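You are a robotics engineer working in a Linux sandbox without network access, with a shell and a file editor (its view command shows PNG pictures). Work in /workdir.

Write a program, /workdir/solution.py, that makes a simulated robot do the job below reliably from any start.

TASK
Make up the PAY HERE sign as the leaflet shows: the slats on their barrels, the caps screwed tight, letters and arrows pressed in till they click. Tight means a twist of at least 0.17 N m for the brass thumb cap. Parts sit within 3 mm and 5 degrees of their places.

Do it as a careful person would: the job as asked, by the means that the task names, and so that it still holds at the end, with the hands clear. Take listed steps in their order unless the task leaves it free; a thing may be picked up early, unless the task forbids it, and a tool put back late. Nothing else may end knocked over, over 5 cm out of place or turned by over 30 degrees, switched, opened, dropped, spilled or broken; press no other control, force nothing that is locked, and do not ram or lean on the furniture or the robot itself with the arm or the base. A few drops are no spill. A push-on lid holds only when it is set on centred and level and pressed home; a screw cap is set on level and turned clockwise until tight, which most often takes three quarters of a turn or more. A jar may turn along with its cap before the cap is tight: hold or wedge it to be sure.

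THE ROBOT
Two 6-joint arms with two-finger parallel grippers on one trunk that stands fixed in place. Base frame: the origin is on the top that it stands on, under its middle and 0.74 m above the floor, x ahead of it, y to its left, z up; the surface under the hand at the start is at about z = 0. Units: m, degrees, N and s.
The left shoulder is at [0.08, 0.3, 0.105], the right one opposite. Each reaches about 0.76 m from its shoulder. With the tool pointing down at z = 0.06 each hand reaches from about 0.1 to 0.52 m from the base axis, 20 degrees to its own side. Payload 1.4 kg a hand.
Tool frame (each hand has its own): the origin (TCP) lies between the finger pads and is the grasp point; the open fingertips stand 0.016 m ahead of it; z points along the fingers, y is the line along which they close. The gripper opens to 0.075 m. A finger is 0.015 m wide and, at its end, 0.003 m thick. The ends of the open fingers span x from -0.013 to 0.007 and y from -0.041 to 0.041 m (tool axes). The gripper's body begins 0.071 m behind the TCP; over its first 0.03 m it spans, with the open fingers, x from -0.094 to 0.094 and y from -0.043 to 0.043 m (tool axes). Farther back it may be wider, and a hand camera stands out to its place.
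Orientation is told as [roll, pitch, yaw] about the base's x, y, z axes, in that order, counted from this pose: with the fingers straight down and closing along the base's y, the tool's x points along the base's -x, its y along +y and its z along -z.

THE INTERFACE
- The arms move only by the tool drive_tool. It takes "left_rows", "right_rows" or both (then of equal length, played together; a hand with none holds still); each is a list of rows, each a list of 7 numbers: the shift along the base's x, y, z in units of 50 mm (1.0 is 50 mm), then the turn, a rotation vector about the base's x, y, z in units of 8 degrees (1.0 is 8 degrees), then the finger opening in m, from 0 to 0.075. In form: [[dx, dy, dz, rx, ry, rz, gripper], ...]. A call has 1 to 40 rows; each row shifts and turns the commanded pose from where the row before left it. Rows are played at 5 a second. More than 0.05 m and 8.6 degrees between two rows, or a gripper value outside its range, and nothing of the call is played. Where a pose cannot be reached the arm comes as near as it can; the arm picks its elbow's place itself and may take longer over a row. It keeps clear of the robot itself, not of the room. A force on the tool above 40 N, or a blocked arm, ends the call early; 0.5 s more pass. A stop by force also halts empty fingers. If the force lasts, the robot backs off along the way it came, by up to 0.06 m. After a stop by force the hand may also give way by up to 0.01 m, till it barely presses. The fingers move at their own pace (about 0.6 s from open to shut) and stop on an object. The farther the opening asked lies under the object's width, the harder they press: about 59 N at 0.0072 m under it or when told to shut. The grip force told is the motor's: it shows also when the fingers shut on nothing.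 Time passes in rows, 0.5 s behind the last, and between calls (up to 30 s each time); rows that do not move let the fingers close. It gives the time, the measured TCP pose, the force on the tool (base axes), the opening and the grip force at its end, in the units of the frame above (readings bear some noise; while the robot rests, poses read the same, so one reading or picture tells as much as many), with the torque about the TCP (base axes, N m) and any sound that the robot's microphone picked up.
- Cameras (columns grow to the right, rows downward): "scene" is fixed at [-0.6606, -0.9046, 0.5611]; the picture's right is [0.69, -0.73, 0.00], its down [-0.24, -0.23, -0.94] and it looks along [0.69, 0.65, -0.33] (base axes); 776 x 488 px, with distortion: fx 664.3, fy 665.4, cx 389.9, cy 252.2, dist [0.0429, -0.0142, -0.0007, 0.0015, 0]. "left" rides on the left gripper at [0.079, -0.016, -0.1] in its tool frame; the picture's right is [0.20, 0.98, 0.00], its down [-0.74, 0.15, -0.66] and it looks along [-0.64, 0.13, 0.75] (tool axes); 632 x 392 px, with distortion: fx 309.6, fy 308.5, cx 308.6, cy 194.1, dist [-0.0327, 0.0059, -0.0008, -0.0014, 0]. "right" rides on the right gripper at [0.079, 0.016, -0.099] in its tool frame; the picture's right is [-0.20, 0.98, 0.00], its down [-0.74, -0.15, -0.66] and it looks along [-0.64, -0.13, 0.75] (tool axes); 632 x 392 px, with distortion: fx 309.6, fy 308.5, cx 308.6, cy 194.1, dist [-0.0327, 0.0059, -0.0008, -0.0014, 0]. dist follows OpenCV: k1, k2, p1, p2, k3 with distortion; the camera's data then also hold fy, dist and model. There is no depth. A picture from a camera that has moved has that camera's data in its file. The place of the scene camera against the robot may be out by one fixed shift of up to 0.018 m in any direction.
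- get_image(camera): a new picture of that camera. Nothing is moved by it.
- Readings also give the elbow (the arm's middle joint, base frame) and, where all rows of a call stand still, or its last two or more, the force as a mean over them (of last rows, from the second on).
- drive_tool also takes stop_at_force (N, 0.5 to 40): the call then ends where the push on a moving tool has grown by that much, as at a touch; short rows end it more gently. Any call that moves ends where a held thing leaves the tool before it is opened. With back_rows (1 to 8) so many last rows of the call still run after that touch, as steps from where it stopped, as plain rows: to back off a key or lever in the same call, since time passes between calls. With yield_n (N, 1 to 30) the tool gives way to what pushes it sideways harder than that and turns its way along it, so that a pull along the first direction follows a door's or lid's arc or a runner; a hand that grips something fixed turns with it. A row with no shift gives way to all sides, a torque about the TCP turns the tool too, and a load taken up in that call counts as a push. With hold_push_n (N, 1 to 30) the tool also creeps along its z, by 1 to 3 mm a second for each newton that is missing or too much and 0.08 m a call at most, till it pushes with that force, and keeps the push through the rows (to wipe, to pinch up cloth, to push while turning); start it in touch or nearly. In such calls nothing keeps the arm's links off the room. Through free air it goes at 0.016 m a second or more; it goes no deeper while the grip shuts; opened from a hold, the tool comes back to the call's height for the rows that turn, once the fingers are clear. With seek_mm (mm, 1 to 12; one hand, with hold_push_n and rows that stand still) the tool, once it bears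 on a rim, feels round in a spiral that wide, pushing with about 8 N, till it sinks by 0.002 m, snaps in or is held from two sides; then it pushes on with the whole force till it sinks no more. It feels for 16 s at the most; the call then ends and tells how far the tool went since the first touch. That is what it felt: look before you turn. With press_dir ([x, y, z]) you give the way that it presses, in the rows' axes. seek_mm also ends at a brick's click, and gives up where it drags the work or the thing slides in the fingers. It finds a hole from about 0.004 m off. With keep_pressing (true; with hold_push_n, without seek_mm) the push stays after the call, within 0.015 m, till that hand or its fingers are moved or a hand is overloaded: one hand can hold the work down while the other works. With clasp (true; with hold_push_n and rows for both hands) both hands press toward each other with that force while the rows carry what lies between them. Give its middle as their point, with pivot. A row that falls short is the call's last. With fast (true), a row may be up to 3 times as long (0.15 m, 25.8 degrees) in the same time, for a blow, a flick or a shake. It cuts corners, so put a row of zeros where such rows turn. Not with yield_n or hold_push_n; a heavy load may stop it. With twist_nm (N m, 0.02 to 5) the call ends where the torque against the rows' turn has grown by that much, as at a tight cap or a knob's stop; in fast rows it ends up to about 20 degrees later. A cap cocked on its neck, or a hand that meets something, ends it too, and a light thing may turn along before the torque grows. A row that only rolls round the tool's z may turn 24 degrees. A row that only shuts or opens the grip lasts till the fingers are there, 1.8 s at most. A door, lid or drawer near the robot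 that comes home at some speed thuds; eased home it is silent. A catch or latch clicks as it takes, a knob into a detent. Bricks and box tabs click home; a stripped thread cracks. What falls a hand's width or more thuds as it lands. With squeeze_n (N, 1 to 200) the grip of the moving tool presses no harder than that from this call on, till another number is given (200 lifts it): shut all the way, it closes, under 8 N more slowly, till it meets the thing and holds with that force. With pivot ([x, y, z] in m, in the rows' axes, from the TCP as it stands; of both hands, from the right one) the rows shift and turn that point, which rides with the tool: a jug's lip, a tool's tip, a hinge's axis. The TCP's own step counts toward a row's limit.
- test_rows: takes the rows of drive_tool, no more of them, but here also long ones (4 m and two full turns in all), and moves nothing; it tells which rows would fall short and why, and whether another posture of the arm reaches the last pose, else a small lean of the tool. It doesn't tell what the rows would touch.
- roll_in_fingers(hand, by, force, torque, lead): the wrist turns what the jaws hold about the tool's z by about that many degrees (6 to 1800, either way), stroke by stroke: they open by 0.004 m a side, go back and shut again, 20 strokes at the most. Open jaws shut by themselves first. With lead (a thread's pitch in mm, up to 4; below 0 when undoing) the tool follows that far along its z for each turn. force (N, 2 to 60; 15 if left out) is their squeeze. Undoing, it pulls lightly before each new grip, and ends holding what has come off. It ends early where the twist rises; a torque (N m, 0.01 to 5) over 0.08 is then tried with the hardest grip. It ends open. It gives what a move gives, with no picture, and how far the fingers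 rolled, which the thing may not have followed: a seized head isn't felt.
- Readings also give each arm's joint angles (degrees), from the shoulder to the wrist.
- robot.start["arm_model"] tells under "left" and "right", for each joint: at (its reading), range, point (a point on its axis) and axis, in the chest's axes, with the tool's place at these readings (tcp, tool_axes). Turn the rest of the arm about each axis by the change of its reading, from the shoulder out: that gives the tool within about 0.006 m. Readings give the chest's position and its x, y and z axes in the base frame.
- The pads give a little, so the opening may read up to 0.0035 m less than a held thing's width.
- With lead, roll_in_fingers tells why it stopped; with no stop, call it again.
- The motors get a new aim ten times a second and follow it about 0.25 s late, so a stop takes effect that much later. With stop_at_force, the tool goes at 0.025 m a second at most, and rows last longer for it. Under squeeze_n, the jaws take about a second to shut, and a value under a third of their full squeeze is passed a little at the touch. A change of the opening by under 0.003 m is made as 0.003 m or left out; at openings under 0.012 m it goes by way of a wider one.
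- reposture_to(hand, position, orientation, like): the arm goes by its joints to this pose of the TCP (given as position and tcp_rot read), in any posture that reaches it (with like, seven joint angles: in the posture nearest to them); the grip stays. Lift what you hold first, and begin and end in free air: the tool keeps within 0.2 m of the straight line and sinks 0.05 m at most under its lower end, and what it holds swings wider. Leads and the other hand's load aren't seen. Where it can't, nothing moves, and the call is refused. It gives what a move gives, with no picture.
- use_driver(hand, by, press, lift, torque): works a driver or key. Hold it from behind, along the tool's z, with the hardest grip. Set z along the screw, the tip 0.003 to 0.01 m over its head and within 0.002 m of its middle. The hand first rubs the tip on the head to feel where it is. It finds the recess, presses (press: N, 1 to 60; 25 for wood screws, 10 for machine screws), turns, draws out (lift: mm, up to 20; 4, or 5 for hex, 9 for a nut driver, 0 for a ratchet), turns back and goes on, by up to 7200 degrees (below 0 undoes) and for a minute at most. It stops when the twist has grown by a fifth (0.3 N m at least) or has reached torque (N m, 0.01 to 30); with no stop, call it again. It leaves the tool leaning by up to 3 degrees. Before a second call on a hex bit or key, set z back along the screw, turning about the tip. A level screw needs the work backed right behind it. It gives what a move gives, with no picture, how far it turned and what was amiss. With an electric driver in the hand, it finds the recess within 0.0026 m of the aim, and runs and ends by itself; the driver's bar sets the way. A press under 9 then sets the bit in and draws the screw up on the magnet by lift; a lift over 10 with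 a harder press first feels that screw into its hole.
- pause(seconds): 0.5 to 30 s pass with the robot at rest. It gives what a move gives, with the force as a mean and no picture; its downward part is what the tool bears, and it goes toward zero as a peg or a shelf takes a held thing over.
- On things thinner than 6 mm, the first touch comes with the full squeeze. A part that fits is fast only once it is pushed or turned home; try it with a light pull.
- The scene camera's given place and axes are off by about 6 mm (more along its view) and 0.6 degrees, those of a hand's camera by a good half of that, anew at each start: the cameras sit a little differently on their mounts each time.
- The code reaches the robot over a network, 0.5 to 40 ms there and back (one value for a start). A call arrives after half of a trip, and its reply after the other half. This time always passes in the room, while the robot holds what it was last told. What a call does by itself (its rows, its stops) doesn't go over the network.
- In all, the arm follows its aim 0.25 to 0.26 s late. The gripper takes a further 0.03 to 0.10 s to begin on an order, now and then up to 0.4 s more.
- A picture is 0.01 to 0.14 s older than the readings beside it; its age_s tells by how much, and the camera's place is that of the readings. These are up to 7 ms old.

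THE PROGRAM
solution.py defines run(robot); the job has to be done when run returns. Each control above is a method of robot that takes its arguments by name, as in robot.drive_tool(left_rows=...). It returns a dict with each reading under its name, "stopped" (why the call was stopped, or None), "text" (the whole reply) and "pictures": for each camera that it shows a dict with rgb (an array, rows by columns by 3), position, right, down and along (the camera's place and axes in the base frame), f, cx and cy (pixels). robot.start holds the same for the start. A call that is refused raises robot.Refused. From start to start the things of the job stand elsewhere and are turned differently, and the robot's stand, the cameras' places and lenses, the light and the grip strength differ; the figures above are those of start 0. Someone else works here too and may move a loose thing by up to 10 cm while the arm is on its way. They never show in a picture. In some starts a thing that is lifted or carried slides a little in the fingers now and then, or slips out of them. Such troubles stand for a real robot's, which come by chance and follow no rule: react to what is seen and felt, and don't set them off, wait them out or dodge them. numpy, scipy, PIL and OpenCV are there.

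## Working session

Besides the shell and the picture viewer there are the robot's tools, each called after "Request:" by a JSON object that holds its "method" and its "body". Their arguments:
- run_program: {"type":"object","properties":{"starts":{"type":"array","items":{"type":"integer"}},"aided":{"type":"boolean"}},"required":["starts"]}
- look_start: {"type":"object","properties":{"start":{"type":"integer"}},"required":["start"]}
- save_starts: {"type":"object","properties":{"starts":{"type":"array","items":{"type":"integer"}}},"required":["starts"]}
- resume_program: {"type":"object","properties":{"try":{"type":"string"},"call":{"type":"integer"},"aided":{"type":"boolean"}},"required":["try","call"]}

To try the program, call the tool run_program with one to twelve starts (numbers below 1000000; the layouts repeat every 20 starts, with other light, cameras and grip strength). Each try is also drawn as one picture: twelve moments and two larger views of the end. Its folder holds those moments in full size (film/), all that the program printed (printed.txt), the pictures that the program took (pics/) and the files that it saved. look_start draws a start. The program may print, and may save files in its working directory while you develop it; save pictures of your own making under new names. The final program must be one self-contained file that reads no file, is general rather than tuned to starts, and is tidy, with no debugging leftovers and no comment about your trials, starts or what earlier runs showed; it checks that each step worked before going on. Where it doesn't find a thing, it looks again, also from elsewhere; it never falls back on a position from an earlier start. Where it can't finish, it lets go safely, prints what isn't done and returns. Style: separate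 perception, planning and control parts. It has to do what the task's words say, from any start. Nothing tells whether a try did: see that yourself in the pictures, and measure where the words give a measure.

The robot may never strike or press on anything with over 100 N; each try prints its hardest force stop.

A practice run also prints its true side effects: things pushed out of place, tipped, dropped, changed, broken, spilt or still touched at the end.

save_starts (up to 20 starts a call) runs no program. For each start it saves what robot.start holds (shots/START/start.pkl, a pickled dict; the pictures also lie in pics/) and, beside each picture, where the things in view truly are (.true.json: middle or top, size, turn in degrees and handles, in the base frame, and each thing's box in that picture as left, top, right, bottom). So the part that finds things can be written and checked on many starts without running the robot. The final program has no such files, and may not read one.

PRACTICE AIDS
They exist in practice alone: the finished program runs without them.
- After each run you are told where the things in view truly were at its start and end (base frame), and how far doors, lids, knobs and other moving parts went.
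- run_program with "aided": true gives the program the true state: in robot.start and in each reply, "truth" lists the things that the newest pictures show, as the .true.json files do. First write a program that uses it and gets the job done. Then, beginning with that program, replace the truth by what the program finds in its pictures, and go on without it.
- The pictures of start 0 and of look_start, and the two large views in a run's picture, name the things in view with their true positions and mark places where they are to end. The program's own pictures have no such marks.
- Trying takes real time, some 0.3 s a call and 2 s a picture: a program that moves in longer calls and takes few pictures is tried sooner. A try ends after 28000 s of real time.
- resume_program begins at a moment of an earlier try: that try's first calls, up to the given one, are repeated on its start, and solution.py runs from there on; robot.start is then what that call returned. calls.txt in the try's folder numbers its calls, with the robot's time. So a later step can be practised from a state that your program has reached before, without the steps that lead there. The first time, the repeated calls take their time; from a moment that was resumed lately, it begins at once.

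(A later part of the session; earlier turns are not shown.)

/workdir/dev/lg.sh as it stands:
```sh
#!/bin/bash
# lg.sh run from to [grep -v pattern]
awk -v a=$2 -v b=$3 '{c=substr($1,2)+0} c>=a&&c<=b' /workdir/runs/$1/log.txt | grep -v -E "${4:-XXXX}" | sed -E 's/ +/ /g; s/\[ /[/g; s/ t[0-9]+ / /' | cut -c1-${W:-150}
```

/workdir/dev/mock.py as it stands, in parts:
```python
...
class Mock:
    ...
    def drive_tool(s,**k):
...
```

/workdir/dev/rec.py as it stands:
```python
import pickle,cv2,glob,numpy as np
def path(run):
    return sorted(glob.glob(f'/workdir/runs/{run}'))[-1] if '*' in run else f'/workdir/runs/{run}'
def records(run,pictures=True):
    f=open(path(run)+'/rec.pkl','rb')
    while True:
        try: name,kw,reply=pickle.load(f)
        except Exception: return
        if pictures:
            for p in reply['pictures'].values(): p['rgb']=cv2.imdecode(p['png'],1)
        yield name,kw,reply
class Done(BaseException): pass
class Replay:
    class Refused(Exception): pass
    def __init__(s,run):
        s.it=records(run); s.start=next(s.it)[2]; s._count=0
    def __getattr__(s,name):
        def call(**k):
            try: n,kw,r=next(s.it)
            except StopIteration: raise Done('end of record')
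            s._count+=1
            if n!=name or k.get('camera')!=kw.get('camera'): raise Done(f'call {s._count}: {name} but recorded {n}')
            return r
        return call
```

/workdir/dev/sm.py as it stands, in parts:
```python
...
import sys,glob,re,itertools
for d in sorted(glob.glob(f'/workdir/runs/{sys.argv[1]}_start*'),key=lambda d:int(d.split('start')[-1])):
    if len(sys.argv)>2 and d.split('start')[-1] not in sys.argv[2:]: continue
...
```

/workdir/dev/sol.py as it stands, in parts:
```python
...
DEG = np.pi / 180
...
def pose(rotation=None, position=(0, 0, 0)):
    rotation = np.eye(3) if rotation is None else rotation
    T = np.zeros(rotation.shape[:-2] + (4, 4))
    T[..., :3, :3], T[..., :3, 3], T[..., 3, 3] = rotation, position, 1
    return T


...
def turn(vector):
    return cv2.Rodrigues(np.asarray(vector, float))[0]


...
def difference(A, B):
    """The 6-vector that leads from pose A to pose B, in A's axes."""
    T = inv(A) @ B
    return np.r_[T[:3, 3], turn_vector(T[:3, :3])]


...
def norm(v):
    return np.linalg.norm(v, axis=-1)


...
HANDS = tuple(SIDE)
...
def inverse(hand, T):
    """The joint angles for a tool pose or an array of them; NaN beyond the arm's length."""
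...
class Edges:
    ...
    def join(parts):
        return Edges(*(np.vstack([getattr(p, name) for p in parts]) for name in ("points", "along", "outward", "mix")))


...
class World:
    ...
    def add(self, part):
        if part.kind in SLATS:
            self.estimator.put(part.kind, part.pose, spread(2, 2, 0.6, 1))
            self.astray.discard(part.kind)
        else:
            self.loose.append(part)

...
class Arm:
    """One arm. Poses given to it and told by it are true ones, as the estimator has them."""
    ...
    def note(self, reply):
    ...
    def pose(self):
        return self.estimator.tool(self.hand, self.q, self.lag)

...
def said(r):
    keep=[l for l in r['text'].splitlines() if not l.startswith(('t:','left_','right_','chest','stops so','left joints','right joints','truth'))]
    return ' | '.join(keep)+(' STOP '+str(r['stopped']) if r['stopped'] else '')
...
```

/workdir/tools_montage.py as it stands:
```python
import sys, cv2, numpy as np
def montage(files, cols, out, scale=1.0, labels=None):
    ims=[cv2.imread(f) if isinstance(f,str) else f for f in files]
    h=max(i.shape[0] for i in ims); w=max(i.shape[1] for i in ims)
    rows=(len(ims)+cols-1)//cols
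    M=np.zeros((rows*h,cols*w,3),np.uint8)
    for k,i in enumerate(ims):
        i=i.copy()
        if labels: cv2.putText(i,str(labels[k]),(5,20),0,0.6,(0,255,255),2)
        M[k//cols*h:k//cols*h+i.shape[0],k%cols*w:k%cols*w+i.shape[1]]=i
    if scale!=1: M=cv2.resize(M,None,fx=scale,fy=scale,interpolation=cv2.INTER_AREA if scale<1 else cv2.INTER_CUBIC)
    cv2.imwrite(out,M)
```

View /workdir/tmp/a.png

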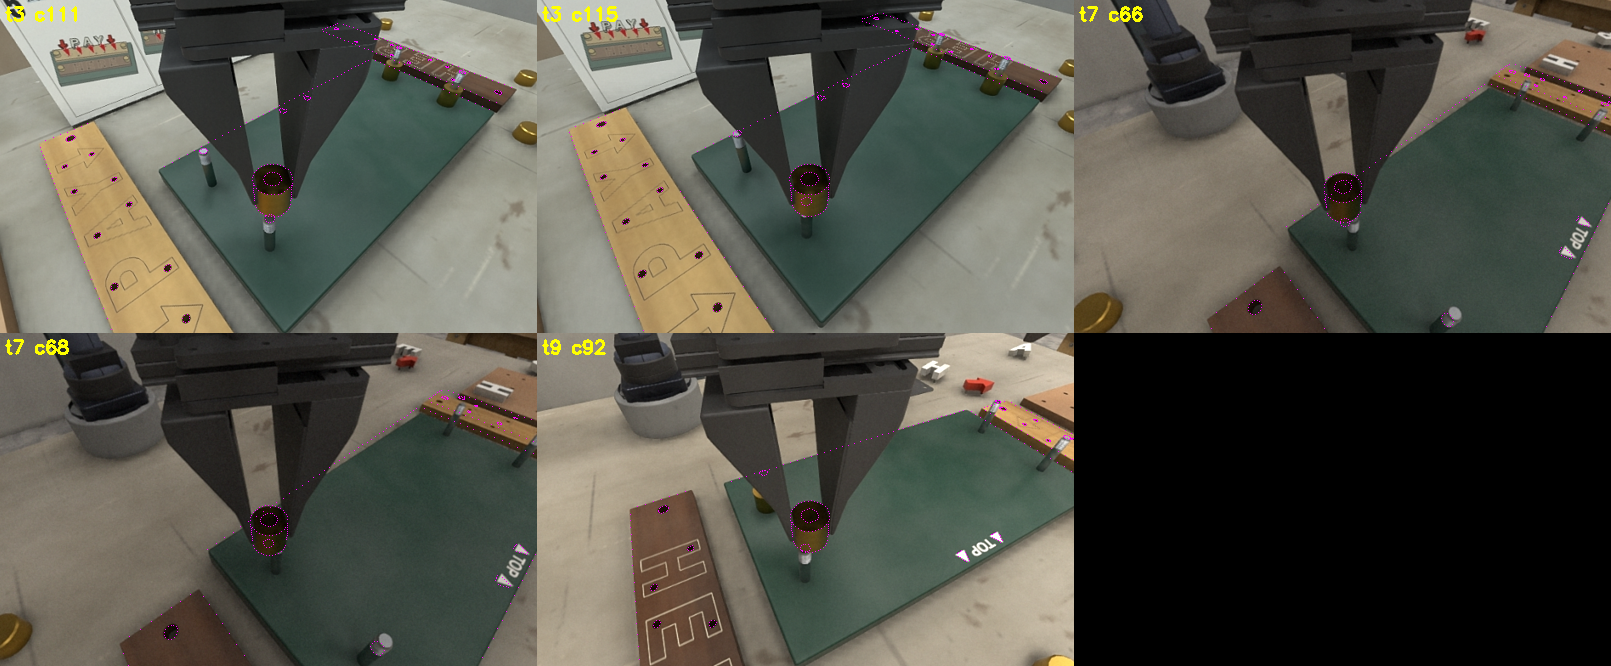

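```bash
cd /workdir/dev && python3 - <<'E'
from rec import *
for i,(n,k,r) in enumerate(records('012_start0',False)):
    if i==30:
        print([ (t if j<1 else t['name']) for j,t in enumerate(r['truth'])]); break
E
cat util.py | head -60
```

```text
[{'name': 'brass barrel', 'centre': [0.587, -0.324, 0.01], 'size': [0.02, 0.02, 0.02], 'yaw': 155.0, 'tilt': 0, 'foot_top_z': [0.0, 0.02]}, 'brass barrel', 'brass barrel', 'brass barrel', 'oak slat', 'walnut slat', 'brass thumb cap', 'brass thumb cap', 'brass thumb cap', 'brass thumb cap', 'red arrow', 'p-shaped letter', 'y-shaped letter', 'red arrow', 'h-shaped letter', 'e-shaped letter']
import sys,json; sys.path.insert(0,'/workdir')
from sol import *
from rec import *
from tools_montage import montage
np.set_printoptions(precision=2,suppress=True,linewidth=220)
def load_views(run):
    est=Estimator(); out=[]; R=None
    class Rb: pass
    for i,(n,k,r) in enumerate(records(run)):
        if n=='start':
            rb=Rb(); rb.start=r; arms={h:Arm(rb,h,est) for h in HANDS}
        elif 'left_position' in r:
            for h in HANDS:
                if h+'_rows' in k or k.get('hand')==h: arms[h].note(r)
        if n=='get_image' and k['camera'] in HANDS:
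            a=arms[k['camera']]; v=View(a.hand,r['pictures'][a.hand],a.opening,a.lag); a.q=v.q; v.call=i; out.append(v)
    return out
def overlay(view,items,scale=2,mask=None):
    im=cv2.resize(view.rgb[...,::-1].copy(),None,fx=scale,fy=scale,interpolation=cv2.INTER_CUBIC)
    for kind,X,*c in items:
        e=model_edges(kind,inv(X)[:3,3]) if kind else finger_edges(inv(X)[:3,3],view.opening)
        for p in view.project(apply(X,e.points)):
            if abs(p).max()<2000: cv2.circle(im,tuple(np.round(((p+0.5)*scale-0.5)*16).astype(int)),12,c[0] if c else (255,0,255),-1,cv2.LINE_AA,4)
    return im[::-1,::-1].copy()
def truth(start):
    out=[]
    for f in glob.glob(f'/workdir/shots/{start%20}/pics/*.true.json'):
        for t in json.load(open(f))['things']:
            if not any(np.allclose(t['centre'],o['centre'],atol=0.002) for o in out): out.append(t)
    return out
def cal_views(s):
    import pickle
    V=load_views(f'007_start{s}')
    for v,(c,m,w) in zip(V,pickle.load(open(f'/workdir/tmp/cams{s}.pkl','rb'))): v.camera,v.mount,v.white=c,m,w
    return V,pickle.load(open(f'/workdir/tmp/obs{s}.pkl','rb'))[2]
NAMES={'brass barrel':'barrel','brass thumb cap':'cap','red arrow':'arrow','oak slat':'oak','walnut slat':'walnut'}
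def kind_of(n): return NAMES.get(n,n[0].upper() if 'shaped' in n else n)
def gauge(w,s):
    T={kind_of(t['name']):t for t in truth(s)}; a=np.array([complex(*w.estimator.poses[k][:2,3]) for k in SLATS]); b=np.array([complex(*T[k]['centre'][:2]) for k in SLATS])
    f=(b[1]-b[0])/(a[1]-a[0]); f/=abs(f); o=b.mean()-f*a.mean(); return flat(o.real,o.imag,0,np.angle(f))
NEEDED=Counter(s.kind for s in World().slots)
```

```bash
cd /workdir/dev && cat > moves.py <<'E'
"""moves.py NNN [starts]: things whose true place changed while no hand was near them"""
import sys,glob
from rec import *
runs=sorted(glob.glob(f'/workdir/runs/{sys.argv[1]}_start*'),key=lambda d:int(d.split('start')[-1]))
names=set()
for d in runs:
    s=d.split('start')[-1]
    if len(sys.argv)>2 and s not in sys.argv[2:]: continue
    last={}; out=[]
    for i,(n,k,r) in enumerate(records(d.split('/')[-1],False)):
        tr=r.get('truth') or []
        by={}
        for t in tr: by.setdefault(t['name'],[]).append(t); names.add(t['name'])
        if 'left_position' in r: hands=np.array([r['left_position'],r['right_position']])
        for nm,ts in by.items():
            if nm in('brass barrel','brass thumb cap','red arrow','e-shaped letter'):
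                continue
            c=np.array(ts[0]['centre'])
            if nm in last:
                j,o,yaw,near=last[nm]
                dy=(ts[0]['yaw']-yaw+180)%360-180
                if np.linalg.norm(c-o)>0.008 and not (('slat' in nm or 'letter' in nm) and min(near,np.linalg.norm(hands-c,axis=1).min())<0.05):
                    out.append(f"{nm[:7]}@{j}-{i}:{np.round((c-o)*1000).astype(int).tolist()}/{dy:.0f}".replace(' ',''))
            last[nm]=(i,c,ts[0]['yaw'],np.linalg.norm(hands-c,axis=1).min())
    print(s,len(out),' '.join(out[:9]))
if len(sys.argv)==2: print(names)
E
python3 moves.py 012
```

```text
0 0 
1 4 oaksla@282-283:[-6,-2,15]/2 walnut@282-283:[-6,-4,16]/2 oaksla@283-284:[41,-126,-14]/-20 walnut@283-284:[44,-101,-16]/-20
2 10 oaksla@386-387:[-65,249,13]/31 walnut@386-387:[-54,209,13]/30 oaksla@388-389:[1,5,20]/1 walnut@388-389:[2,5,20]/2 oaksla@389-390:[3,-318,-28]/-39 walnut@389-390:[-7,-270,-18]/-39 h-shape@389-390:[6,-7,0]/2 walnut@392-393:[-6,9,0]/-2 h-shape@392-393:[-6,11,0]/-2
3 18 oaksla@468-469:[-72,262,2]/-2 walnut@468-469:[-72,264,2]/-2 p-shape@468-469:[14,116,0]/-8 y-shape@468-469:[-19,118,-711]/167 h-shape@468-469:[-10,127,0]/28 y-shape@469-470:[-49,-2,11]/-161 oaksla@470-471:[-11,0,18]/-3 walnut@470-471:[-10,3,14]/-3 y-shape@470-471:[-301,37,-39]/-128
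4 16 oaksla@711-712:[-37,13,7]/12 walnut@711-712:[-35,-3,7]/12 oaksla@713-714:[-2,-3,27]/0 walnut@713-714:[-2,-3,21]/0 oaksla@714-715:[70,-64,-24]/-30 walnut@714-715:[73,-25,-27]/-30 h-shape@714-715:[8,-7,2]/-3 walnut@829-830:[-6,2,6]/3 oaksla@831-832:[19,4,0]/-4
5 0 
6 2 oaksla@358-359:[-50,-16,-5]/-15 walnut@358-359:[-47,4,-5]/-15
7 9 oaksla@703-704:[-60,255,13]/24 walnut@703-704:[-52,223,13]/24 y-shape@703-704:[-33,107,0]/-14 h-shape@703-704:[-28,144,0]/-14 oaksla@705-706:[2,8,21]/2 walnut@705-706:[4,6,21]/2 oaksla@706-707:[12,-320,-35]/-30 walnut@706-707:[3,-281,-35]/-30 a-shape@704-718:[-2,-22,0]/25
8 0 
9 1 oaksla@234-235:[-19,24,0]/0
{'brass thumb cap', 'y-shaped letter', 'h-shaped letter', 'red arrow', 'walnut slat', 'oak slat', 'e-shaped letter', 'p-shaped letter', 'a-shaped letter', 'brass barrel', 'r-shaped letter'}
```

```bash
cd /workdir && X='track|in_fingers|SEARCH|route'; dev/lg.sh 012_start5 92 101 "$X"; echo; dev/lg.sh 012_start8 92 100 "$X"; echo; dev/lg.sh 012_start8 122 130 "$X"; echo 1; dev/lg.sh 012_start1 138 148 "$X"; echo 2;  dev/lg.sh 012_start2 74 86 "$X"; echo 4; dev/lg.sh 012_start4 100 114 "$X"; echo 5; dev/lg.sh 012_start5 155 167 "$X"
```

```text
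c92 feel barrel [-0.4 0.1 0.6 -0.2 -0.2 0. ] w 18.50
c92 hover [0.5 1.2 13.8 0.4 -0.6 -0.2]
c96 feel barrel [0. 0.1 -0.1 0.4 0. 0. ] w 18.50
c96 hover [-0.4 0.7 0. -0.1 -0.2 0.1]
c97 sunk? [0.7 -0.3 -4.2 -0.2 -0.3 0.2] [-4.2] F [-0.3 -0.6 0.1]
c98 SAID stopped in row 7 (left hand): the force on the tool changed by as much as was asked; the commanded pose now lies on the row's line, as far al
c98 lowered [-0.8 -0.4 28.4 -0.5 0.1 -0.1] F [-1.6 0.3 -0.6]
c101 measured barrel (0.83, 0.58, 10) [-0.2 0.7 0. 1.6 -0.1 -0.8]
c101 PLAN barrel [465. 113.7 20. ] slot 1 left cost 0.95 final tilt 0.00 w 20.00 

c95 feel barrel [-0.1 -0. 0.1 0.2 0. -0. ] w 18.60
c95 hover [-0.2 -0.7 -1.1 -0.4 -0.2 -0.1]
c96 sunk? [-0.4 -0.3 -5.6 0. -0. 0.2] [-5.6] F [0.1 -0.4 -0.5]
c97 SAID stopped in row 6 (right hand): the force on the tool changed by as much as was asked; the commanded pose now lies on the row's line, as far a
c97 lowered [-0.3 -0.3 29.2 0.3 0.1 0.5] F [1.9 0.4 1.1]
c100 measured barrel (0.82, 0.58, 3) [0.1 -0.3 0. -0.1 -1. 0.2]
c100 PLAN barrel [244.3 -335.9 20.1] slot 2 right cost 1.37 final tilt 0.00 w 20.00 

c122 feel barrel [-0.2 -0. 0.2 0. 0. 0. ] w 18.60
c122 hover [-0.9 -0.3 0.9 0. -0.1 0.1]
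c126 sunk? [0.2 1. -3.9 0.1 0. 0.1] [-3.9] F [-0.6 0.7 -0.6]
c127 SAID stopped in row 9 (right hand): the force on the tool changed by as much as was asked; the commanded pose now lies on the row's line, as far 
c127 lowered [-1.1 0.2 24.2 -0. 0.3 0.1] F [-0.6 -0.9 -1.9]
c130 measured barrel (0.82, 0.58, 15) [-0.4 -0.4 0.1 -0.4 -1. -2.8]
c130 PLAN barrel [109.9 -457.3 20.1] slot 0 right cost 6.81 final tilt -12.00 w 20.00 
1
c139 feel barrel [-0.1 0.1 0.2 -0.3 0. -0. ] w 18.70
c139 hover [0.1 0.4 -0.1 0.2 0.5 0.4]
c140 sunk? [0.7 -0. -5.7 0. -0.1 -0.4] [-5.7] F [0. 0.5 0.4]
c141 lowered [0.2 -0.1 -2.6 0.2 -0.1 -0.4] F [0.2 0.8 3. ]
c144 measured barrel (0.84, 0.59, 14) [0.1 -1.4 -0.1 1. -0.6 -12.1]
c144 PLAN barrel [387.5 -255.9 19.9] slot 0 right cost 10.27 STAGED tilt 0.00 w 20.00 
c147 measured barrel (0.0, 1.0, 0) [-0.6 -2.5 0. 0. 0. 0. ]
c147 SETBACK the barrel is not where it was
2
c75 feel barrel [-0.2 0. 0.2 -0.1 -0. -0. ] w 18.70
c75 hover [0.8 -0.5 -0.3 0.1 0. 0.2]
c76 sunk? [0.5 0.6 -4.7 0. -0. 0. ] [-4.7] F [0.3 -0.2 1.1]
c77 lowered [0.6 0.8 -0. -0.3 -0.2 -0.2] F [-0.9 0.5 -0.2]
c80 measured barrel (0.8, 0.59, 4) [0.3 0.3 -0. 1. -0.8 0. ]
c80 PLAN barrel [443.8 134.9 20. ] slot 1 left cost 0.61 final tilt 0.00 w 20.00 
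c82 measured barrel (0.0, 1.0, 1) [-4.2 -3. -0. -0. 0. -0. ]
c82 SETBACK the barrel is not where it was
c86 PLAN barrel [484.2 171.3 19.9] slot 1 left cost 0.63 final tilt 0.00 w 20.00 
4
c100 feel barrel [0. 0. -0.1 0.1 0.1 0. ] w 17.50
c100 hover [0.4 0.4 -1. 0. 0.3 0. ]
c101 sunk? [-0.4 -0.2 -7.9 -0.1 0.4 -0. ] [-7.9] F [1.1 1.2 -0.8]
c102 lowered [-0.5 0.6 0.5 0.4 -0.4 -0.1] F [1.3 0.9 1.6]
c105 measured barrel (0.88, 0.58, 12) [0.2 -0.2 0.1 -0.6 -0.5 -3.4]
c105 PLAN barrel [440.6 -9.4 20. ] slot 0 left cost 1.16 final tilt 0.00 w 20.00 
c108 measured barrel (0.91, 1.0, 6) [2.1 -2.2 0. -0.1 0.9 -6.2]
c110 measured barrel (0.05, 1.0, 4) [-0.5 5. 0.1 -0.1 0.1 0.6]
c110 SETBACK the barrel is not where it was
c112 SAID left hand out of reach, approached as far as the arm can: row 4 (row 4: joint 4 at its end (1 is at the shoulder); short by 0.018 m and 0.0 
c113 SAID left hand out of reach, approached as far as the arm can: row 3 (row 3: joint 4 at its end (1 is at the shoulder); short by 0.032 m and 7.0 
c113 SETBACK the way was blocked
5
c155 feel barrel [0.4 0.1 -0.5 0.1 -0. -0. ] w 18.50
c157 down [-0.1 -0.6 -0.6 -0.3 -0.1 -0. ] F [0.1 -2.2 0.7]
c160 measured barrel (0.88, 1.0, 15) [0.9 -1.7 -0.4 -0.5 0.1 14.9]
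c160 PLAN barrel [189.2 -17.8 19.6] slot 2 left cost 0.75 final tilt 0.00 w 20.00 
c163 measured barrel (0.86, 1.0, 6) [-0.3 0.3 -0.2 0.6 -0.1 16.5]
c165 measured barrel (0.57, 1.0, 3) [0.3 -0. -0.1 0.2 -0.1 13.7]
c165 SETBACK the barrel is not where it was
c167 PLAN barrel [189.5 -17.8 19.9] slot 2 left cost 0.76 final tilt 0.00 w 20.00 
```

```bash
cd /workdir && X='track|in_fingers|route'; W=260 dev/lg.sh 012_start4 111 120 "$X"; X='track|in_fingers|SEARCH|route|feel'; echo 1; dev/lg.sh 012_start1 236 252 "$X"; echo 4; dev/lg.sh 012_start4 238 252 "$X"; echo 7; dev/lg.sh 012_start7 292 303 "$X"; echo 5; dev/lg.sh 012_start5 218 241 "$X"
```

```text
c112 SAID left hand out of reach, approached as far as the arm can: row 4 (row 4: joint 4 at its end (1 is at the shoulder); short by 0.018 m and 0.0 degrees)
c112 SEARCH {'barrel'} left [-60. 40. 54. 85. 35. 55.] doubt 452.19
c113 SAID left hand out of reach, approached as far as the arm can: row 3 (row 3: joint 4 at its end (1 is at the shoulder); short by 0.032 m and 7.0 degrees)
c113 SETBACK the way was blocked
c115 SAID left hand out of reach, approached as far as the arm can: row 1 (row 1: joint 4 at its end (1 is at the shoulder); short by 0.005 m and 0.0 degrees)
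c115 SEARCH {'barrel'} left [-60. 40. 54. 85. 35. 55.] doubt 452.19
c116 SAID left hand out of reach, approached as far as the arm can: row 3 (row 3: joint 4 at its end (1 is at the shoulder); short by 0.012 m and 3.0 degrees)
c116 SETBACK the way was blocked
c118 SAID left hand out of reach, approached as far as the arm can: row 1 (row 1: joint 4 at its end (1 is at the shoulder); short by 0.005 m and 0.0 degrees)
c118 SEARCH {'barrel'} left [-60. 40. 54. 85. 35. 55.] doubt 452.19
c120 SEARCH {'barrel'} left [-60. 22. 78. 83. 35. 110.] doubt 346.52
1
c239 hover [1.3 -0.3 0.7 0.2 -0.2 -0.2]
c243 sunk? [-0.2 0.2 -12.3 0.2 -0.3 -0.1] [-13. -11.6] F [0. 0.9 -1.6]
c244 SAID stopped in row 5 (left hand): the force on the tool changed by as much as was asked; the commanded pose now lies on the row's line, as far a
c244 lowered [-0.1 -0.3 7.3 0.2 -0.3 -0.2] F [0.4 0.5 -0.1]
c247 PLAN walnut [272.8 146.3 57.2] slot 5 left cost 1.44 final tilt 0.00 w 56.00 
4
c239 hover [0.5 -0.1 12.5 0.3 1.3 -0.3]
c242 hover [0.2 0.1 0. 0.4 0.1 0.2]
c244 sunk? [-0.1 -1.5 -4.8 0.4 1.9 -0. ] [-0.2 -9.4] F [-0.8 -1.5 2. ]
c246 sunk? [0.7 -0.3 -8.5 0.1 0.6 -0.1] [-7.1 -10. ] F [-1.1 -0.1 -0.9]
c247 SAID stopped in row 6 (left hand): the force on the tool changed by as much as was asked; the commanded pose now lies on the row's line, as far a
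c247 lowered [0.3 -1.4 8.7 0.4 -0.2 -0.2] F [0.2 -0.8 0. ]
c250 STEP 2
c250 PLAN cap [414.5 108.5 14.4] slot 7 left cost 0.05 final tilt 0.00 w 25.00 
c252 measured cap (0.87, 1.0, 5) [0.6 -1.3 -0.3 0. -0.2 -11.7]
7
c292 hover [-1.5 -0.6 -1. 0. 0.1 -0.1]
c295 hover [0. 0.8 0. 0.2 0. -0.3]
c297 sunk? [0.4 0.4 -3.4 0.4 -0.3 -0.1] [-4.1 -2.7] F [0. -0.3 1. ]
c299 sunk? [0.4 0.9 -8. 0.1 -0.4 0.1] [-8.9 -7.1] F [-0.7 -0.7 -1.6]
c300 SAID stopped in row 6 (left hand): the force on the tool changed by as much as was asked; the commanded pose now lies on the row's line, as far a
c300 lowered [0.9 -0. 7.2 0.2 -0.6 0.3] F [0.3 1.2 -0.3]
c303 PLAN walnut [278. 150.2 56.6] slot 5 left cost 1.46 final tilt 0.00 w 56.00 
5
c223 at grasp [-0.3 -0.1 -0.2 0.2 -0. -0.1] F [-0.2 -1. -1.1]
c224 gripped 55.30 of 56.00 [-0.3 -0.2 -0.5 0.2 -0. -0.1] F [-0.3 -0.2 -0.1]
c228 hover [0.4 -0.2 11.6 -0.6 -0.2 -0.2]
c232 hover [-0.3 -0.7 -0.3 0.1 0. -0.1]
c234 sunk? [-0.2 0.2 -6.2 0.5 -0.1 -0.1] [-6.5 -5.9] F [0.1 0.6 -0.9]
c235 lowered [0.3 0.5 3.3 0.5 -0.2 0. ] F [0.3 -1. 4.1]
c238 PLAN walnut [276.8 150. 53.1] slot 5 left cost 1.48 final tilt 0.00 w 56.00 
c240 SETBACK the walnut is not where it was
```

```bash
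cd /workdir/dev && cat > tr.py <<'E'
"""tr.py RUN name a b: true poses of the things whose name holds this word, when they change"""
import sys
from rec import *
last=None
for i,(n,k,r) in enumerate(records(sys.argv[1],False)):
    if i>int(sys.argv[4]): break
    if i<int(sys.argv[3]): continue
    s=' '.join(f"{np.round(np.array(t['centre'])*1000).astype(int).tolist()}y{t['yaw']:.0f}t{t['tilt']}".replace(' ','') for t in r.get('truth') or [] if sys.argv[2] in t['name'])
    if s and s!=last: print(i,s); last=s
E
python3 tr.py 012_start5 walnut 228 245; echo; python3 tr.py 012_start1 walnut 240 262; echo;  python3 tr.py 012_start7 walnut 296 304; python3 showc.py 2 1.0 -2 012_start5:234,238,240 012_start1:247; cd ..; dev/lg.sh 012_start5 238 240
```

```text
228 [277,148,81]y-90t1
229 [277,150,69]y-90t1
231 [276,149,69]y-90t1
233 [277,149,58]y-90t0
235 [277,149,48]y-90t2

240 [278,150,65]y-90t0
241 [277,150,64]y-90t0
242 [277,151,52]y-90t0
257 [277,150,52]y-90t0
258 [277,151,44]y-90t0
259 [278,151,44]y-90t0

296 [277,151,62]y-90t0
298 [278,151,57]y-90t0
300 [277,151,52]y-90t0
301 [278,151,52]y-90t2
c238 track oak (1.0, 0.33, 52) sur 3
c238 track walnut (0.91, 0.56, 91) sur 9
c238 track plate (0.59, 0.2, 23) sur 20
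c238 PLAN walnut [276.8 150. 53.1] slot 5 left cost 1.48 final tilt 0.00 w 56.00 
c240 track oak (1.0, 0.34, 54) sur 3
c240 track plate (0.71, 0.14, 20) sur 22
c240 SETBACK the walnut is not where it was
```

View /workdir/tmp/a.png

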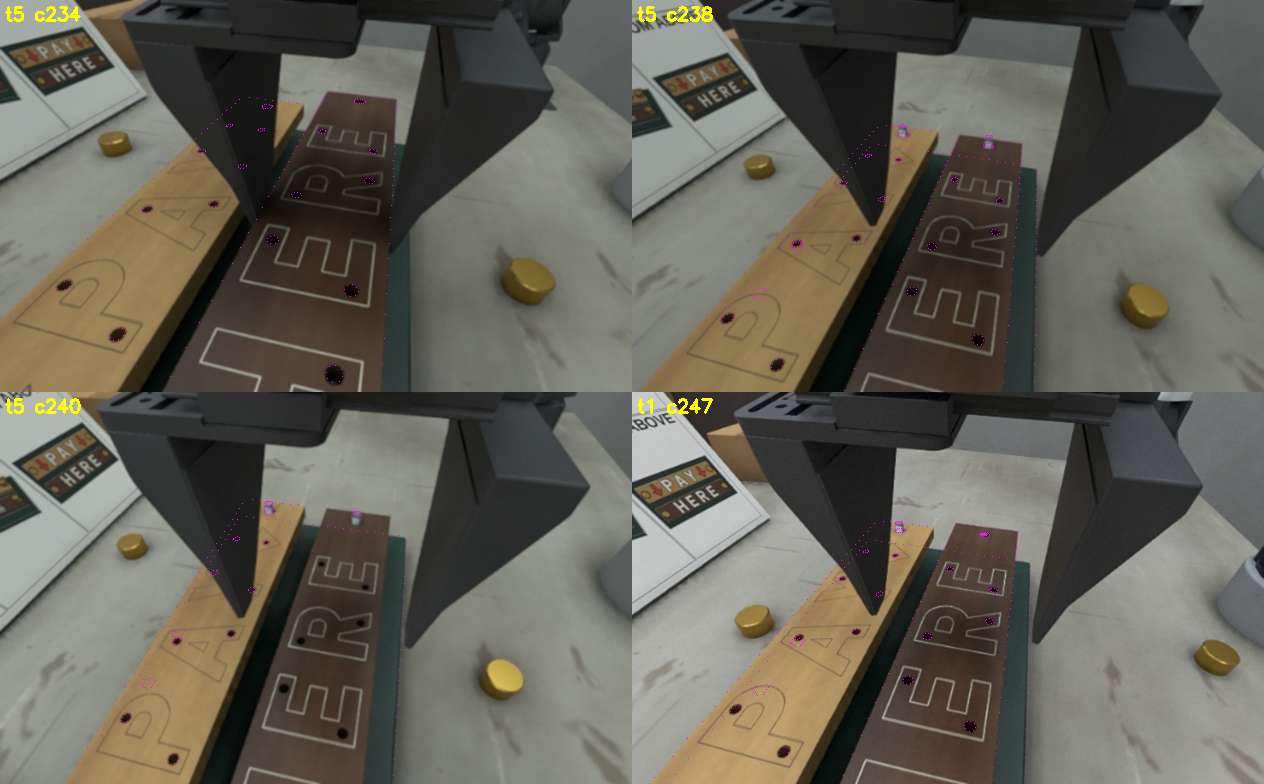

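```bash
cd /workdir/dev && python3 - <<'E'
from rec import *
from sol import *
np.set_printoptions(precision=1,suppress=True,linewidth=200)
for i,(n,k,r) in enumerate(records('012_start4',False)):
    if 109<=i<=114 and n=='drive_tool':
        a=Arm.__new__(Arm); a.hand='left'; a.q=None; a.lag=0; a.note(r)
        print(i,np.array(r['left_joint angles']),a.q/DEG,np.array(r['left_position'])*1000,len(k['left_rows']))
        if i in(112,113): print(np.array(k['left_rows'])[:5,:6]*[50,50,50,8,8,8])
    if i==0: print([(j['range']) for j in r['arm_model']['left']['joints']] if 'joints' in r['arm_model']['left'] else r['arm_model']['left'])
    if i>114: break
E
cd ..; X='track|in_fingers|SEARCH|route|feel'; echo 7; dev/lg.sh 012_start7 238 252 "$X"; echo 9; dev/lg.sh 012_start9 226 290 "$X"
```

```text
{'at': [0.39, 25.67, 0.0, 78.52, 77.02, 89.74, 0.32], 'range': [[-148.0, 173.0], [-88.0, 118.0], [0.0, 0.0], [2.0, 175.0], [-88.0, 88.0], [2.0, 178.0], [-118.0, 118.0]], 'point': [[0.06, 0.3, -0.0409], [0.08, 0.2998, 0.0], [0.08, 0.2998, 0.0], [0.1943, 0.2991, 0.238], [0.4466, 0.2974, 0.2361], [0.4845, 0.2971, 0.1613], [0.4443, 0.2973, 0.1268]], 'axis': [[0.0, 0.0, -1.0], [0.0067, 1.0, 0.0], [0.0, 0.0, 0.0], [0.0067, 1.0, 0.0], [0.0067, 1.0, 0.0], [0.9998, -0.0067, -0.0212], [0.0212, 0.0043, 0.9998]], 'slides': [False, False, False, False, False, False, False], 'tcp': [0.3975, 0.2967, -0.0032], 'tool_axes': [[-0.9998, 0.0011, 0.0212], [0.001, 1.0, -0.0044], [-0.0212, -0.0043, -0.9998]]}
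109 [ 44.9  61.1   0.   24.8  75.1  89.9 -69.4] [-44.9  60.9  25.1  75.   -0.1  69.4] [481.9 -62.3  77.6] 4
111 [ 44.8  62.4   0.   25.2  74.9  89.9 -69.4] [-44.8  62.5  25.1  74.9  -0.   69.4] [481.7 -61.2  63.5] 1
112 [ 44.8  63.2   0.   24.1  75.5  89.9 -69.4] [-44.8  63.1  24.3  75.4  -0.1  69.4] [481.5 -61.5  61.1] 9
[[ 0.   0.   0.   0.   0.   0. ]
 [ 0.   0.   0.   0.   0.   0. ]
 [ 0.   0.   0.   0.   0.   0. ]
 [-7.2  5.5 25.  -0.   0.  -0. ]
 [-3.5  2.7  5.  -0.   0.  -0. ]]
113 [ 50.8  52.1   0.   42.4  80.7 102.2 -60.9] [-50.8  52.1  42.4  80.7  12.2  60.8] [416.5 -22.4  78.1] 6
[[-22.6  10.1  15.7   6.4  -2.2   1.6]
 [-22.1  11.9  18.    6.1  -3.    1.2]
 [-21.2  13.2  20.1   5.8  -3.7   0.8]
 [-20.2  14.   21.9   5.5  -4.4   0.3]
 [-19.   14.2  23.2   5.1  -5.   -0.3]]
114 [ 50.6  51.    0.   43.1  83.  102.2 -60.9] [-50.6  51.   43.1  83.   12.2  61. ] [410.6 -12.7  83.8] 1
7
c238 PLAN walnut [399.5 -65.6 12.1] slot 5 left cost 5.89 final tilt 10.00 w 56.00 
c249 at grasp [-2.4 -0.6 -3.5 0.1 -0.5 -0.1] F [-0.8 1. 0.5]
c249 SETBACK the fingers did not get round the walnut
c251 PLAN walnut [399.6 -65.7 12.1] slot 5 right cost 10.83 STAGED tilt 0.00 w 56.00 
9
c226 hover [-1.4 0.9 12.7 -0.6 0.8 -0.3]
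c229 hover [-0.3 0.6 -0.4 0.6 -0.2 -0.2]
c230 sunk? [0.4 0. -6.4 0. 0. 0.2] [-6.4] F [-0.1 0.3 0.1]
c231 SAID stopped in row 6 (left hand): the force on the tool changed by as much as was asked; the commanded pose now lies on the row's line, as far a
c231 lowered [0.9 -0.4 29.5 -0. 0.1 0.1] F [0.3 -1.1 0.6]
c234 measured barrel (0.83, 0.57, 4) [-0.6 -0.6 -0.1 -0.5 0.8 -0.5]
c234 STEP 1
c234 PLAN oak [332.8 425.7 12.2] slot 4 left cost 0.04 final tilt 0.00 w 56.00 
c236 SETBACK the oak is not where it was
c238 PLAN walnut [322.2 -22.1 11.9] slot 5 left cost 0.11 final tilt 0.00 w 56.00 
c249 at grasp [-0.6 -0.7 -0.4 0.1 0. -0.1] F [-1.3 1.3 -0.3]
c250 gripped 55.40 of 56.00 [-1. -1.1 -0.3 0.1 -0.1 -0.2] F [1. -0.6 1.4]
c254 hover [3.2 -0.8 11.9 -0.8 -0.6 0.3]
c258 hover [0.1 1.4 -0.4 0.3 0.1 0.3]
c260 hover [0.2 0.8 -0.3 0.2 0.1 -0.1]
c262 sunk? [0.7 0.5 -6.6 0.2 -0.2 -0.1] [-7. -6.2] F [1.2 -1. -1.6]
c263 SAID stopped in row 7 (left hand): the force on the tool changed by as much as was asked; the commanded pose now lies on the row's line, as far a
c263 lowered [0. -1.1 8.5 -0.1 -0.1 0.1] F [-0.1 1. -0.1]
c266 PLAN oak [314.3 450.6 12. ] slot 4 left cost 13.08 final tilt 0.00 w 56.00 
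c277 at grasp [-1.5 1.1 -6.5 -0.8 -0.6 -0. ] F [0.4 -5.2 16.6]
c277 SETBACK the fingers did not get round the oak
c279 PLAN oak [314.4 450.5 12. ] slot 4 left cost 20.08 final tilt 0.00 w 56.00 
c288 at grasp [0.5 1.4 -6.4 -1.1 0.2 -0.4] F [0. -4.2 18.5]
c288 SETBACK the fingers did not get round the oak
c290 PLAN oak [314.4 450.4 12. ] slot 4 left cost 27.08 final tilt 0.00 w 56.00 
```

```bash
cd /workdir/dev && python3 - <<'E'
from rec import *
from sol import *
np.set_printoptions(precision=1,suppress=True,linewidth=200)
prev=None
for i,(n,k,r) in enumerate(records('012_start4',False)):
    if n=='drive_tool' and 'left_rows' in k:
        a=Arm.__new__(Arm); a.hand='left'; a.q=None; a.lag=0; a.note(r)
        if i in(107,109,111,112,113,115,116,118,119):
            T=prev.copy(); qs=[]
            for row in k['left_rows']:
                T=pose(turn(np.array(row[3:6])*8*DEG)@T[:3,:3],T[:3,3]+np.array(row[:3])*0.05); qs.append(inverse('left',T)/DEG)
            print(i,'from',inverse('left',prev)/DEG,'plan3',qs[min(2,len(qs)-1)],'end',qs[-1],'got',a.q/DEG, r['text'][:0])
        prev=a.read
    if i>120: break
E
```

```text
107 from [ 55.2  -5.4 115.3  75.1  -0.1  -0.1] plan3 [ 42.1  -0.1 108.   75.9  -0.1   8.9] end [-45.3  53.1  38.   82.6   0.3  68.5] got [-45.2  52.7  39.3  80.8  -0.   68.4] 
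109 from [-45.2  52.7  39.3  80.8  -0.   68.4] plan3 [-44.7  63.6  24.8  86.1  -0.4  69.1] end [-44.7  63.6  24.8  86.1  -0.4  69.1] got [-44.9  60.9  25.1  75.   -0.1  69.4] 
111 from [-44.9  60.9  25.1  75.   -0.1  69.4] plan3 [-44.9  60.9  25.1  75.   -0.1  69.4] end [-44.9  60.9  25.1  75.   -0.1  69.4] got [-44.8  62.5  25.1  74.9  -0.   69.4] 
112 from [-44.8  62.5  25.1  74.9  -0.   69.4] plan3 [-44.8  62.5  25.1  74.9  -0.   69.4] end [-45.2  52.4  33.8  76.4   0.   69.1] got [-44.8  63.1  24.3  75.4  -0.1  69.4] 
113 from [-44.8  63.1  24.3  75.4  -0.1  69.4] plan3 [-53.9  49.2  42.1  81.2  20.9  60.8] end [-60.  40.  54.  85.  35.  55.] got [-50.8  52.1  42.4  80.7  12.2  60.8] 
115 from [-50.6  51.   43.1  83.   12.2  61. ] plan3 [-50.7  50.8  38.7  87.1  12.3  60.9] end [-51.2  44.7  43.9  85.7  12.7  60.5] got [-50.8  50.5  42.   82.8  12.2  60.9] 
116 from [-50.8  50.5  42.   82.8  12.2  60.9] plan3 [-57.7  42.6  51.   84.4  29.3  56.5] end [-60.  40.  54.  85.  35.  55.] got [-56.6  42.7  52.6  85.3  26.   55.7] 
118 from [-56.6  42.4  53.9  85.2  26.2  55.7] plan3 [-56.8  41.4  50.7  88.   26.5  55.5] end [-57.6  34.5  56.4  85.4  27.8  54.5] got [-56.6  42.   53.5  85.5  26.2  56. ] 
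119 from [-56.6  42.   53.5  85.5  26.2  56. ] plan3 [-60.  40.  54.  85.  35.  55.] end [-60.  40.  54.  85.  35.  55.] got [-59.9  40.7  53.3  86.2  34.5  54.6] 
```

```bash
cd /workdir/dev && cat > t9.py <<'E'
"""t9.py NNN: calls whose end orientation differs much from what was asked"""
import sys,glob
from rec import *
from sol import *
np.set_printoptions(precision=1,suppress=True,linewidth=200)
for d in sorted(glob.glob(f'/workdir/runs/{sys.argv[1]}_start*')):
  prev={}
  for i,(n,k,r) in enumerate(records(d.split('/')[-1],False)):
    for h in HANDS:
        if n=='start' or n=='drive_tool':
            a=Arm.__new__(Arm); a.hand=h; a.q=None; a.lag=0; a.note(r)
            if h+'_rows' in k and not r['stopped']:
                T=prev[h].copy()
                for row in k[h+'_rows']: T=pose(turn(np.array(row[3:6])*8*DEG)@T[:3,:3],T[:3,3]+np.array(row[:3])*0.05)
                e=norm(difference(T,a.read)[3:])/DEG
                if e>4.5: print(d[-6:],i,round(e),'asked',inverse(h,T)/DEG,'got',a.q/DEG,said(r)[:100])
            prev[h]=a.read
E
python3 t9.py 012 | head -30; python3 - <<'E'
import sys; sys.path.insert(0,'/workdir/dev')
from rec import *
for i,(n,k,r) in enumerate(records('012_start4',False)):
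    if i==109: print(np.round(np.array(k['left_rows'])[:,:6]*[50,50,50,8,8,8],1)); print(r['text'][:700]); break
E
```

```text
start2 392 5 asked [-50.   37.4  77.2  64.3  -0.7 -92.4] got [-50.1  33.5  72.7  75.2  -4.8 -90.9] 
start2 394 7 asked [-49.9  37.7  78.3  62.9  -0.7 -92.4] got [-50.2  32.2  75.5  75.2  -6.  -90.3] 
start3 647 6 asked [ -6.   14.  111.6  52.8  -0.   40.8] got [ -7.4   9.1 108.1  63.6  -5.2  38.2] 
start3 649 7 asked [ -6.   14.6 112.6  51.2  -0.   40.8] got [ -7.6   9.1 108.5  64.5  -5.2  38. ] 
start4 109 13 asked [-44.7  63.6  24.8  86.1  -0.4  69.1] got [-44.9  60.9  25.1  75.   -0.1  69.4] 
start4 113 23 asked [-60.  40.  54.  85.  35.  55.] got [-50.8  52.1  42.4  80.7  12.2  60.8] left hand out of reach, approached as far as the arm can: row 3 (row 3: joint 4 at its end (1 is at 
start4 116 10 asked [-60.  40.  54.  85.  35.  55.] got [-56.6  42.7  52.6  85.3  26.   55.7] left hand out of reach, approached as far as the arm can: row 3 (row 3: joint 4 at its end (1 is at 
start4 118 6 asked [-57.6  34.5  56.4  85.4  27.8  54.5] got [-56.6  42.   53.5  85.5  26.2  56. ] left hand out of reach, approached as far as the arm can: row 1 (row 1: joint 4 at its end (1 is at 
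start4 657 5 asked [ 40.  40.  54.  85.  35. 110.] got [ 40.   41.4  51.3  81.1  35.  109.7] 
start4 659 5 asked [ 55.  -5. 115.  75.   0.  -0.] got [ 58.6 -10.3 120.1  74.3  -3.7   7. ] 
start4 671 5 asked [ 20.   39.9  54.3  84.8  35.1 110. ] got [ 20.2  41.   51.9  81.1  34.6 109.2] 
start4 835 5 asked [-30.5  21.8  96.7  55.8   2.1  88.4] got [-29.2  19.5  90.7  67.4   5.6  88. ] 
start4 837 7 asked [-30.3  23.2  98.7  52.8   1.5  88.5] got [-30.5  19.   94.7  61.6   8.2  87.4] 
start4 839 9 asked [-30.2  23.7  99.7  51.3   1.5  88.6] got [-30.3  18.   96.5  60.5  10.3  87.6] 
start4 841 11 asked [-30.2  14.9  82.4  74.8  19.   87.1] got [-30.   18.3  91.3  65.    7.9  88.1] 
start4 899 5 asked [-60.  40.  54.  85.  35.  55.] got [-53.2  32.8  61.2  86.3  32.6  60.7] left hand out of reach, approached as far as the arm can: row 16 (row 16: joint 4 at its end (1 is a
start7 605 5 asked [ -40.    40.1   53.9   85.2  -35.  -109.9] got [ -39.8   40.3   53.3   81.4  -34.9 -109.1] 
start7 738 5 asked [-55.  -5. 115.  75.  -0.  -0.] got [-56.3  -8.5 117.3  75.1  -4.2   1.9] 
[[ 4.5 -3.4 -9.3  0.3  0.4 -0.1]
 [ 4.5 -2.8 -9.3  0.3  0.5 -0.1]
 [ 4.4 -2.8 -9.3  0.3  0.5 -0.1]
 [ 0.   0.   0.   0.   0.   0. ]]
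t: 145.7
left_position: [0.4819, -0.0623, 0.0776]
left_tcp_rot: [17.8, -6.7, -115.3]
left_ft_force: [-7.3, 5.0, -1.0]
left_moment: [-0.58, -0.54, -0.04]
left_width: 0.034
left_grasp_force: 0.0
left_joint angles: [44.9, 61.1, 0.0, 24.8, 75.1, 89.9, -69.4]
left_elbow: [0.238, 0.123, 0.2331]
right_position: [0.1651, -0.4487, 0.1086]
right_tcp_rot: [0.3, 5.3, -54.9]
right_ft_force: [0.5, -0.3, 0.1]
right_moment: [-0.02, -0.02, 0.01]
right_width: 0.0335
right_grasp_force: 0.1
right_joint angles: [-55.0, -5.0, 0.0, 114.3, 76.0, 89.7, 0.0]
right_elbow: [0.0579, -0.2981, 0.3679]
left joints allow a turn about the tool's z of: [40.0, 0.0]
chest position: [-0.0, 0.0002, 0.105]
chest axes: [[1.0, 0.0, 
```

```bash
cd /workdir/dev && python3 tr.py 012_start4 barrel 104 113; python3 showc.py 2 1.0 -2 012_start4:108,110 012_start9:270,275 012_start7:246,248; python3 - <<'E'
from rec import *
for i,(n,k,r) in enumerate(records('012_start4',False)):
    if i in(105,107,109,111) and n=='drive_tool': print(i,r['left_position'],r['left_tcp_rot'],r['left_ft_force'],r['left_moment'])
    if i>112: break
for i,(n,k,r) in enumerate(records('012_start9',False)):
    if 266<i<278: print(i,n[:3],end=' ')
    if i>278: break
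for i,(n,k,r) in enumerate(records('012_start7',False)):
    if 238<i<251: print(i,n[:3],end=' ')
    if i>278: break
E
```

```text
104 [440,-314,10]y-87t0 [452,-12,10]y-14t0 [303,64,28]y23t0 [228,64,28]y124t0
109 [440,-314,10]y-87t0 [454,-14,11]y-14t8 [303,64,28]y23t0 [228,64,28]y124t0
110 [440,-314,10]y-87t0 [455,-14,11]y-14t9 [303,64,28]y23t0 [228,64,28]y124t0
111 [440,-314,10]y-87t0 [452,-12,10]y-16t0 [303,64,28]y23t0 [228,64,28]y124t0
no picture 012_start7 246
no picture 012_start7 248
no picture 012_start9 275
107 [0.435, -0.0196, 0.0761] [6.7, -2.7, -113.7] [-3.1, 3.1, -2.7] [-0.07, -0.05, -0.02]
109 [0.4819, -0.0623, 0.0776] [17.8, -6.7, -115.3] [-7.3, 5.0, -1.0] [-0.58, -0.54, -0.04]
111 [0.4817, -0.0612, 0.0635] [16.4, -6.1, -115.1] [-5.8, 6.0, -3.2] [-0.6, -0.67, 0.02]
267 dri 268 get 269 dri 270 get 271 dri 272 dri 273 dri 274 dri 275 dri 276 dri 277 dri 239 dri 240 get 241 dri 242 get 243 dri 244 dri 245 dri 246 dri 247 dri 248 dri 249 dri 250 dri 
```

View /workdir/tmp/a.png

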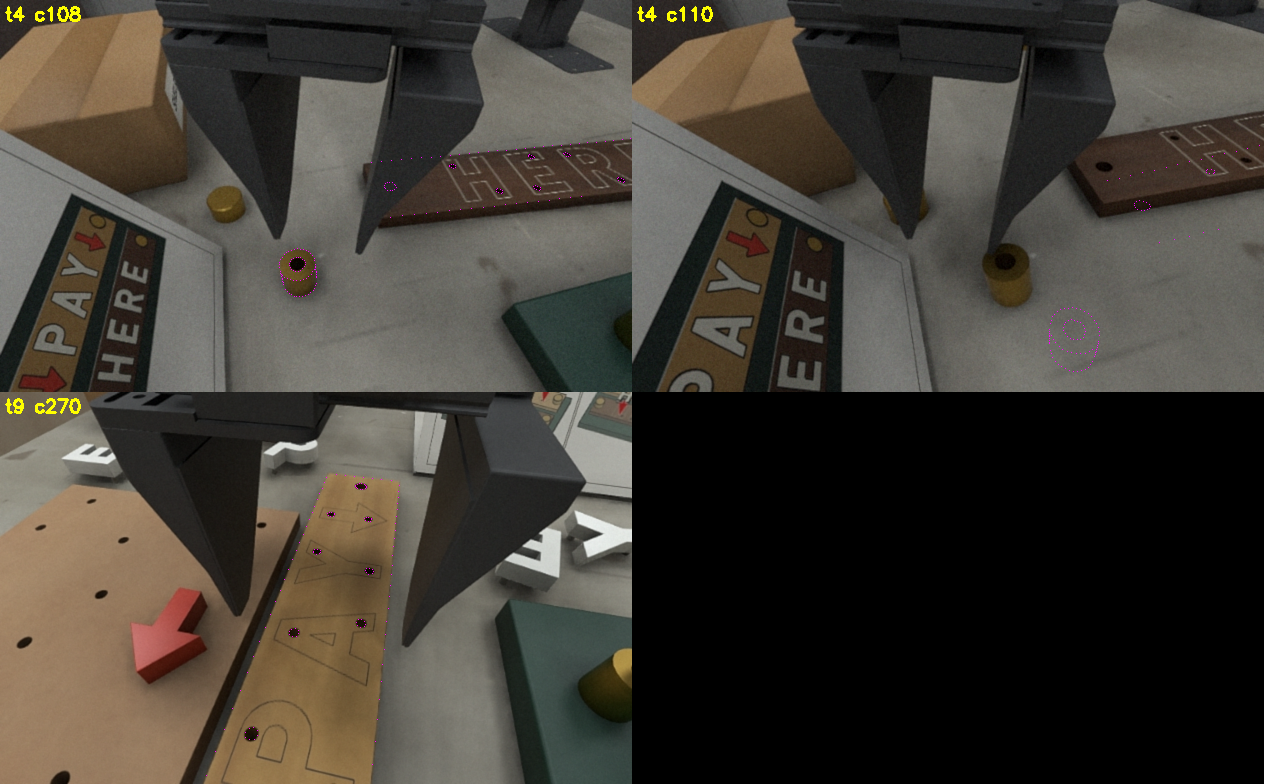

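```bash
cd /workdir && cp solution.py tmp/solution_012.py && cat > solution.py <<'E'
import numpy as np
def run(robot):
    def show(r): print(r['left_position'],r['left_tcp_rot'],r['left_joint angles'],r['left_ft_force'],r['left_moment'],[l for l in r['text'].splitlines() if 'reach' in l or 'stop' in l][:2])
    row=[4.45/50,-3/50,-9.3/50,0.3/8,0.47/8,-0.1/8,0.034]
    print(robot.test_rows(left_rows=[row]*3)['text'][:400])
    for k in range(6):
        show(robot.drive_tool(left_rows=[[v/2 for v in row[:6]]+[0.034],[0]*6+[0.034]]))
    robot.get_image(camera='scene'); robot.get_image(camera='left')
E
ls runs/012_start4; head -3 runs/012_start4/calls.txt | cut -c1-200; sed -n 107,110p runs/012_start4/calls.txt | cut -c1-120
```

```text
calls.txt
film
film.png
fits.pkl
log.txt
pics
printed.txt
rec.pkl
solution.py
1 2.6 s drive_tool
2 5.2 s drive_tool
3 8.5 s drive_tool
107 144.3 s drive_tool
108 144.3 s get_image
109 145.7 s drive_tool
110 145.7 s get_image
```

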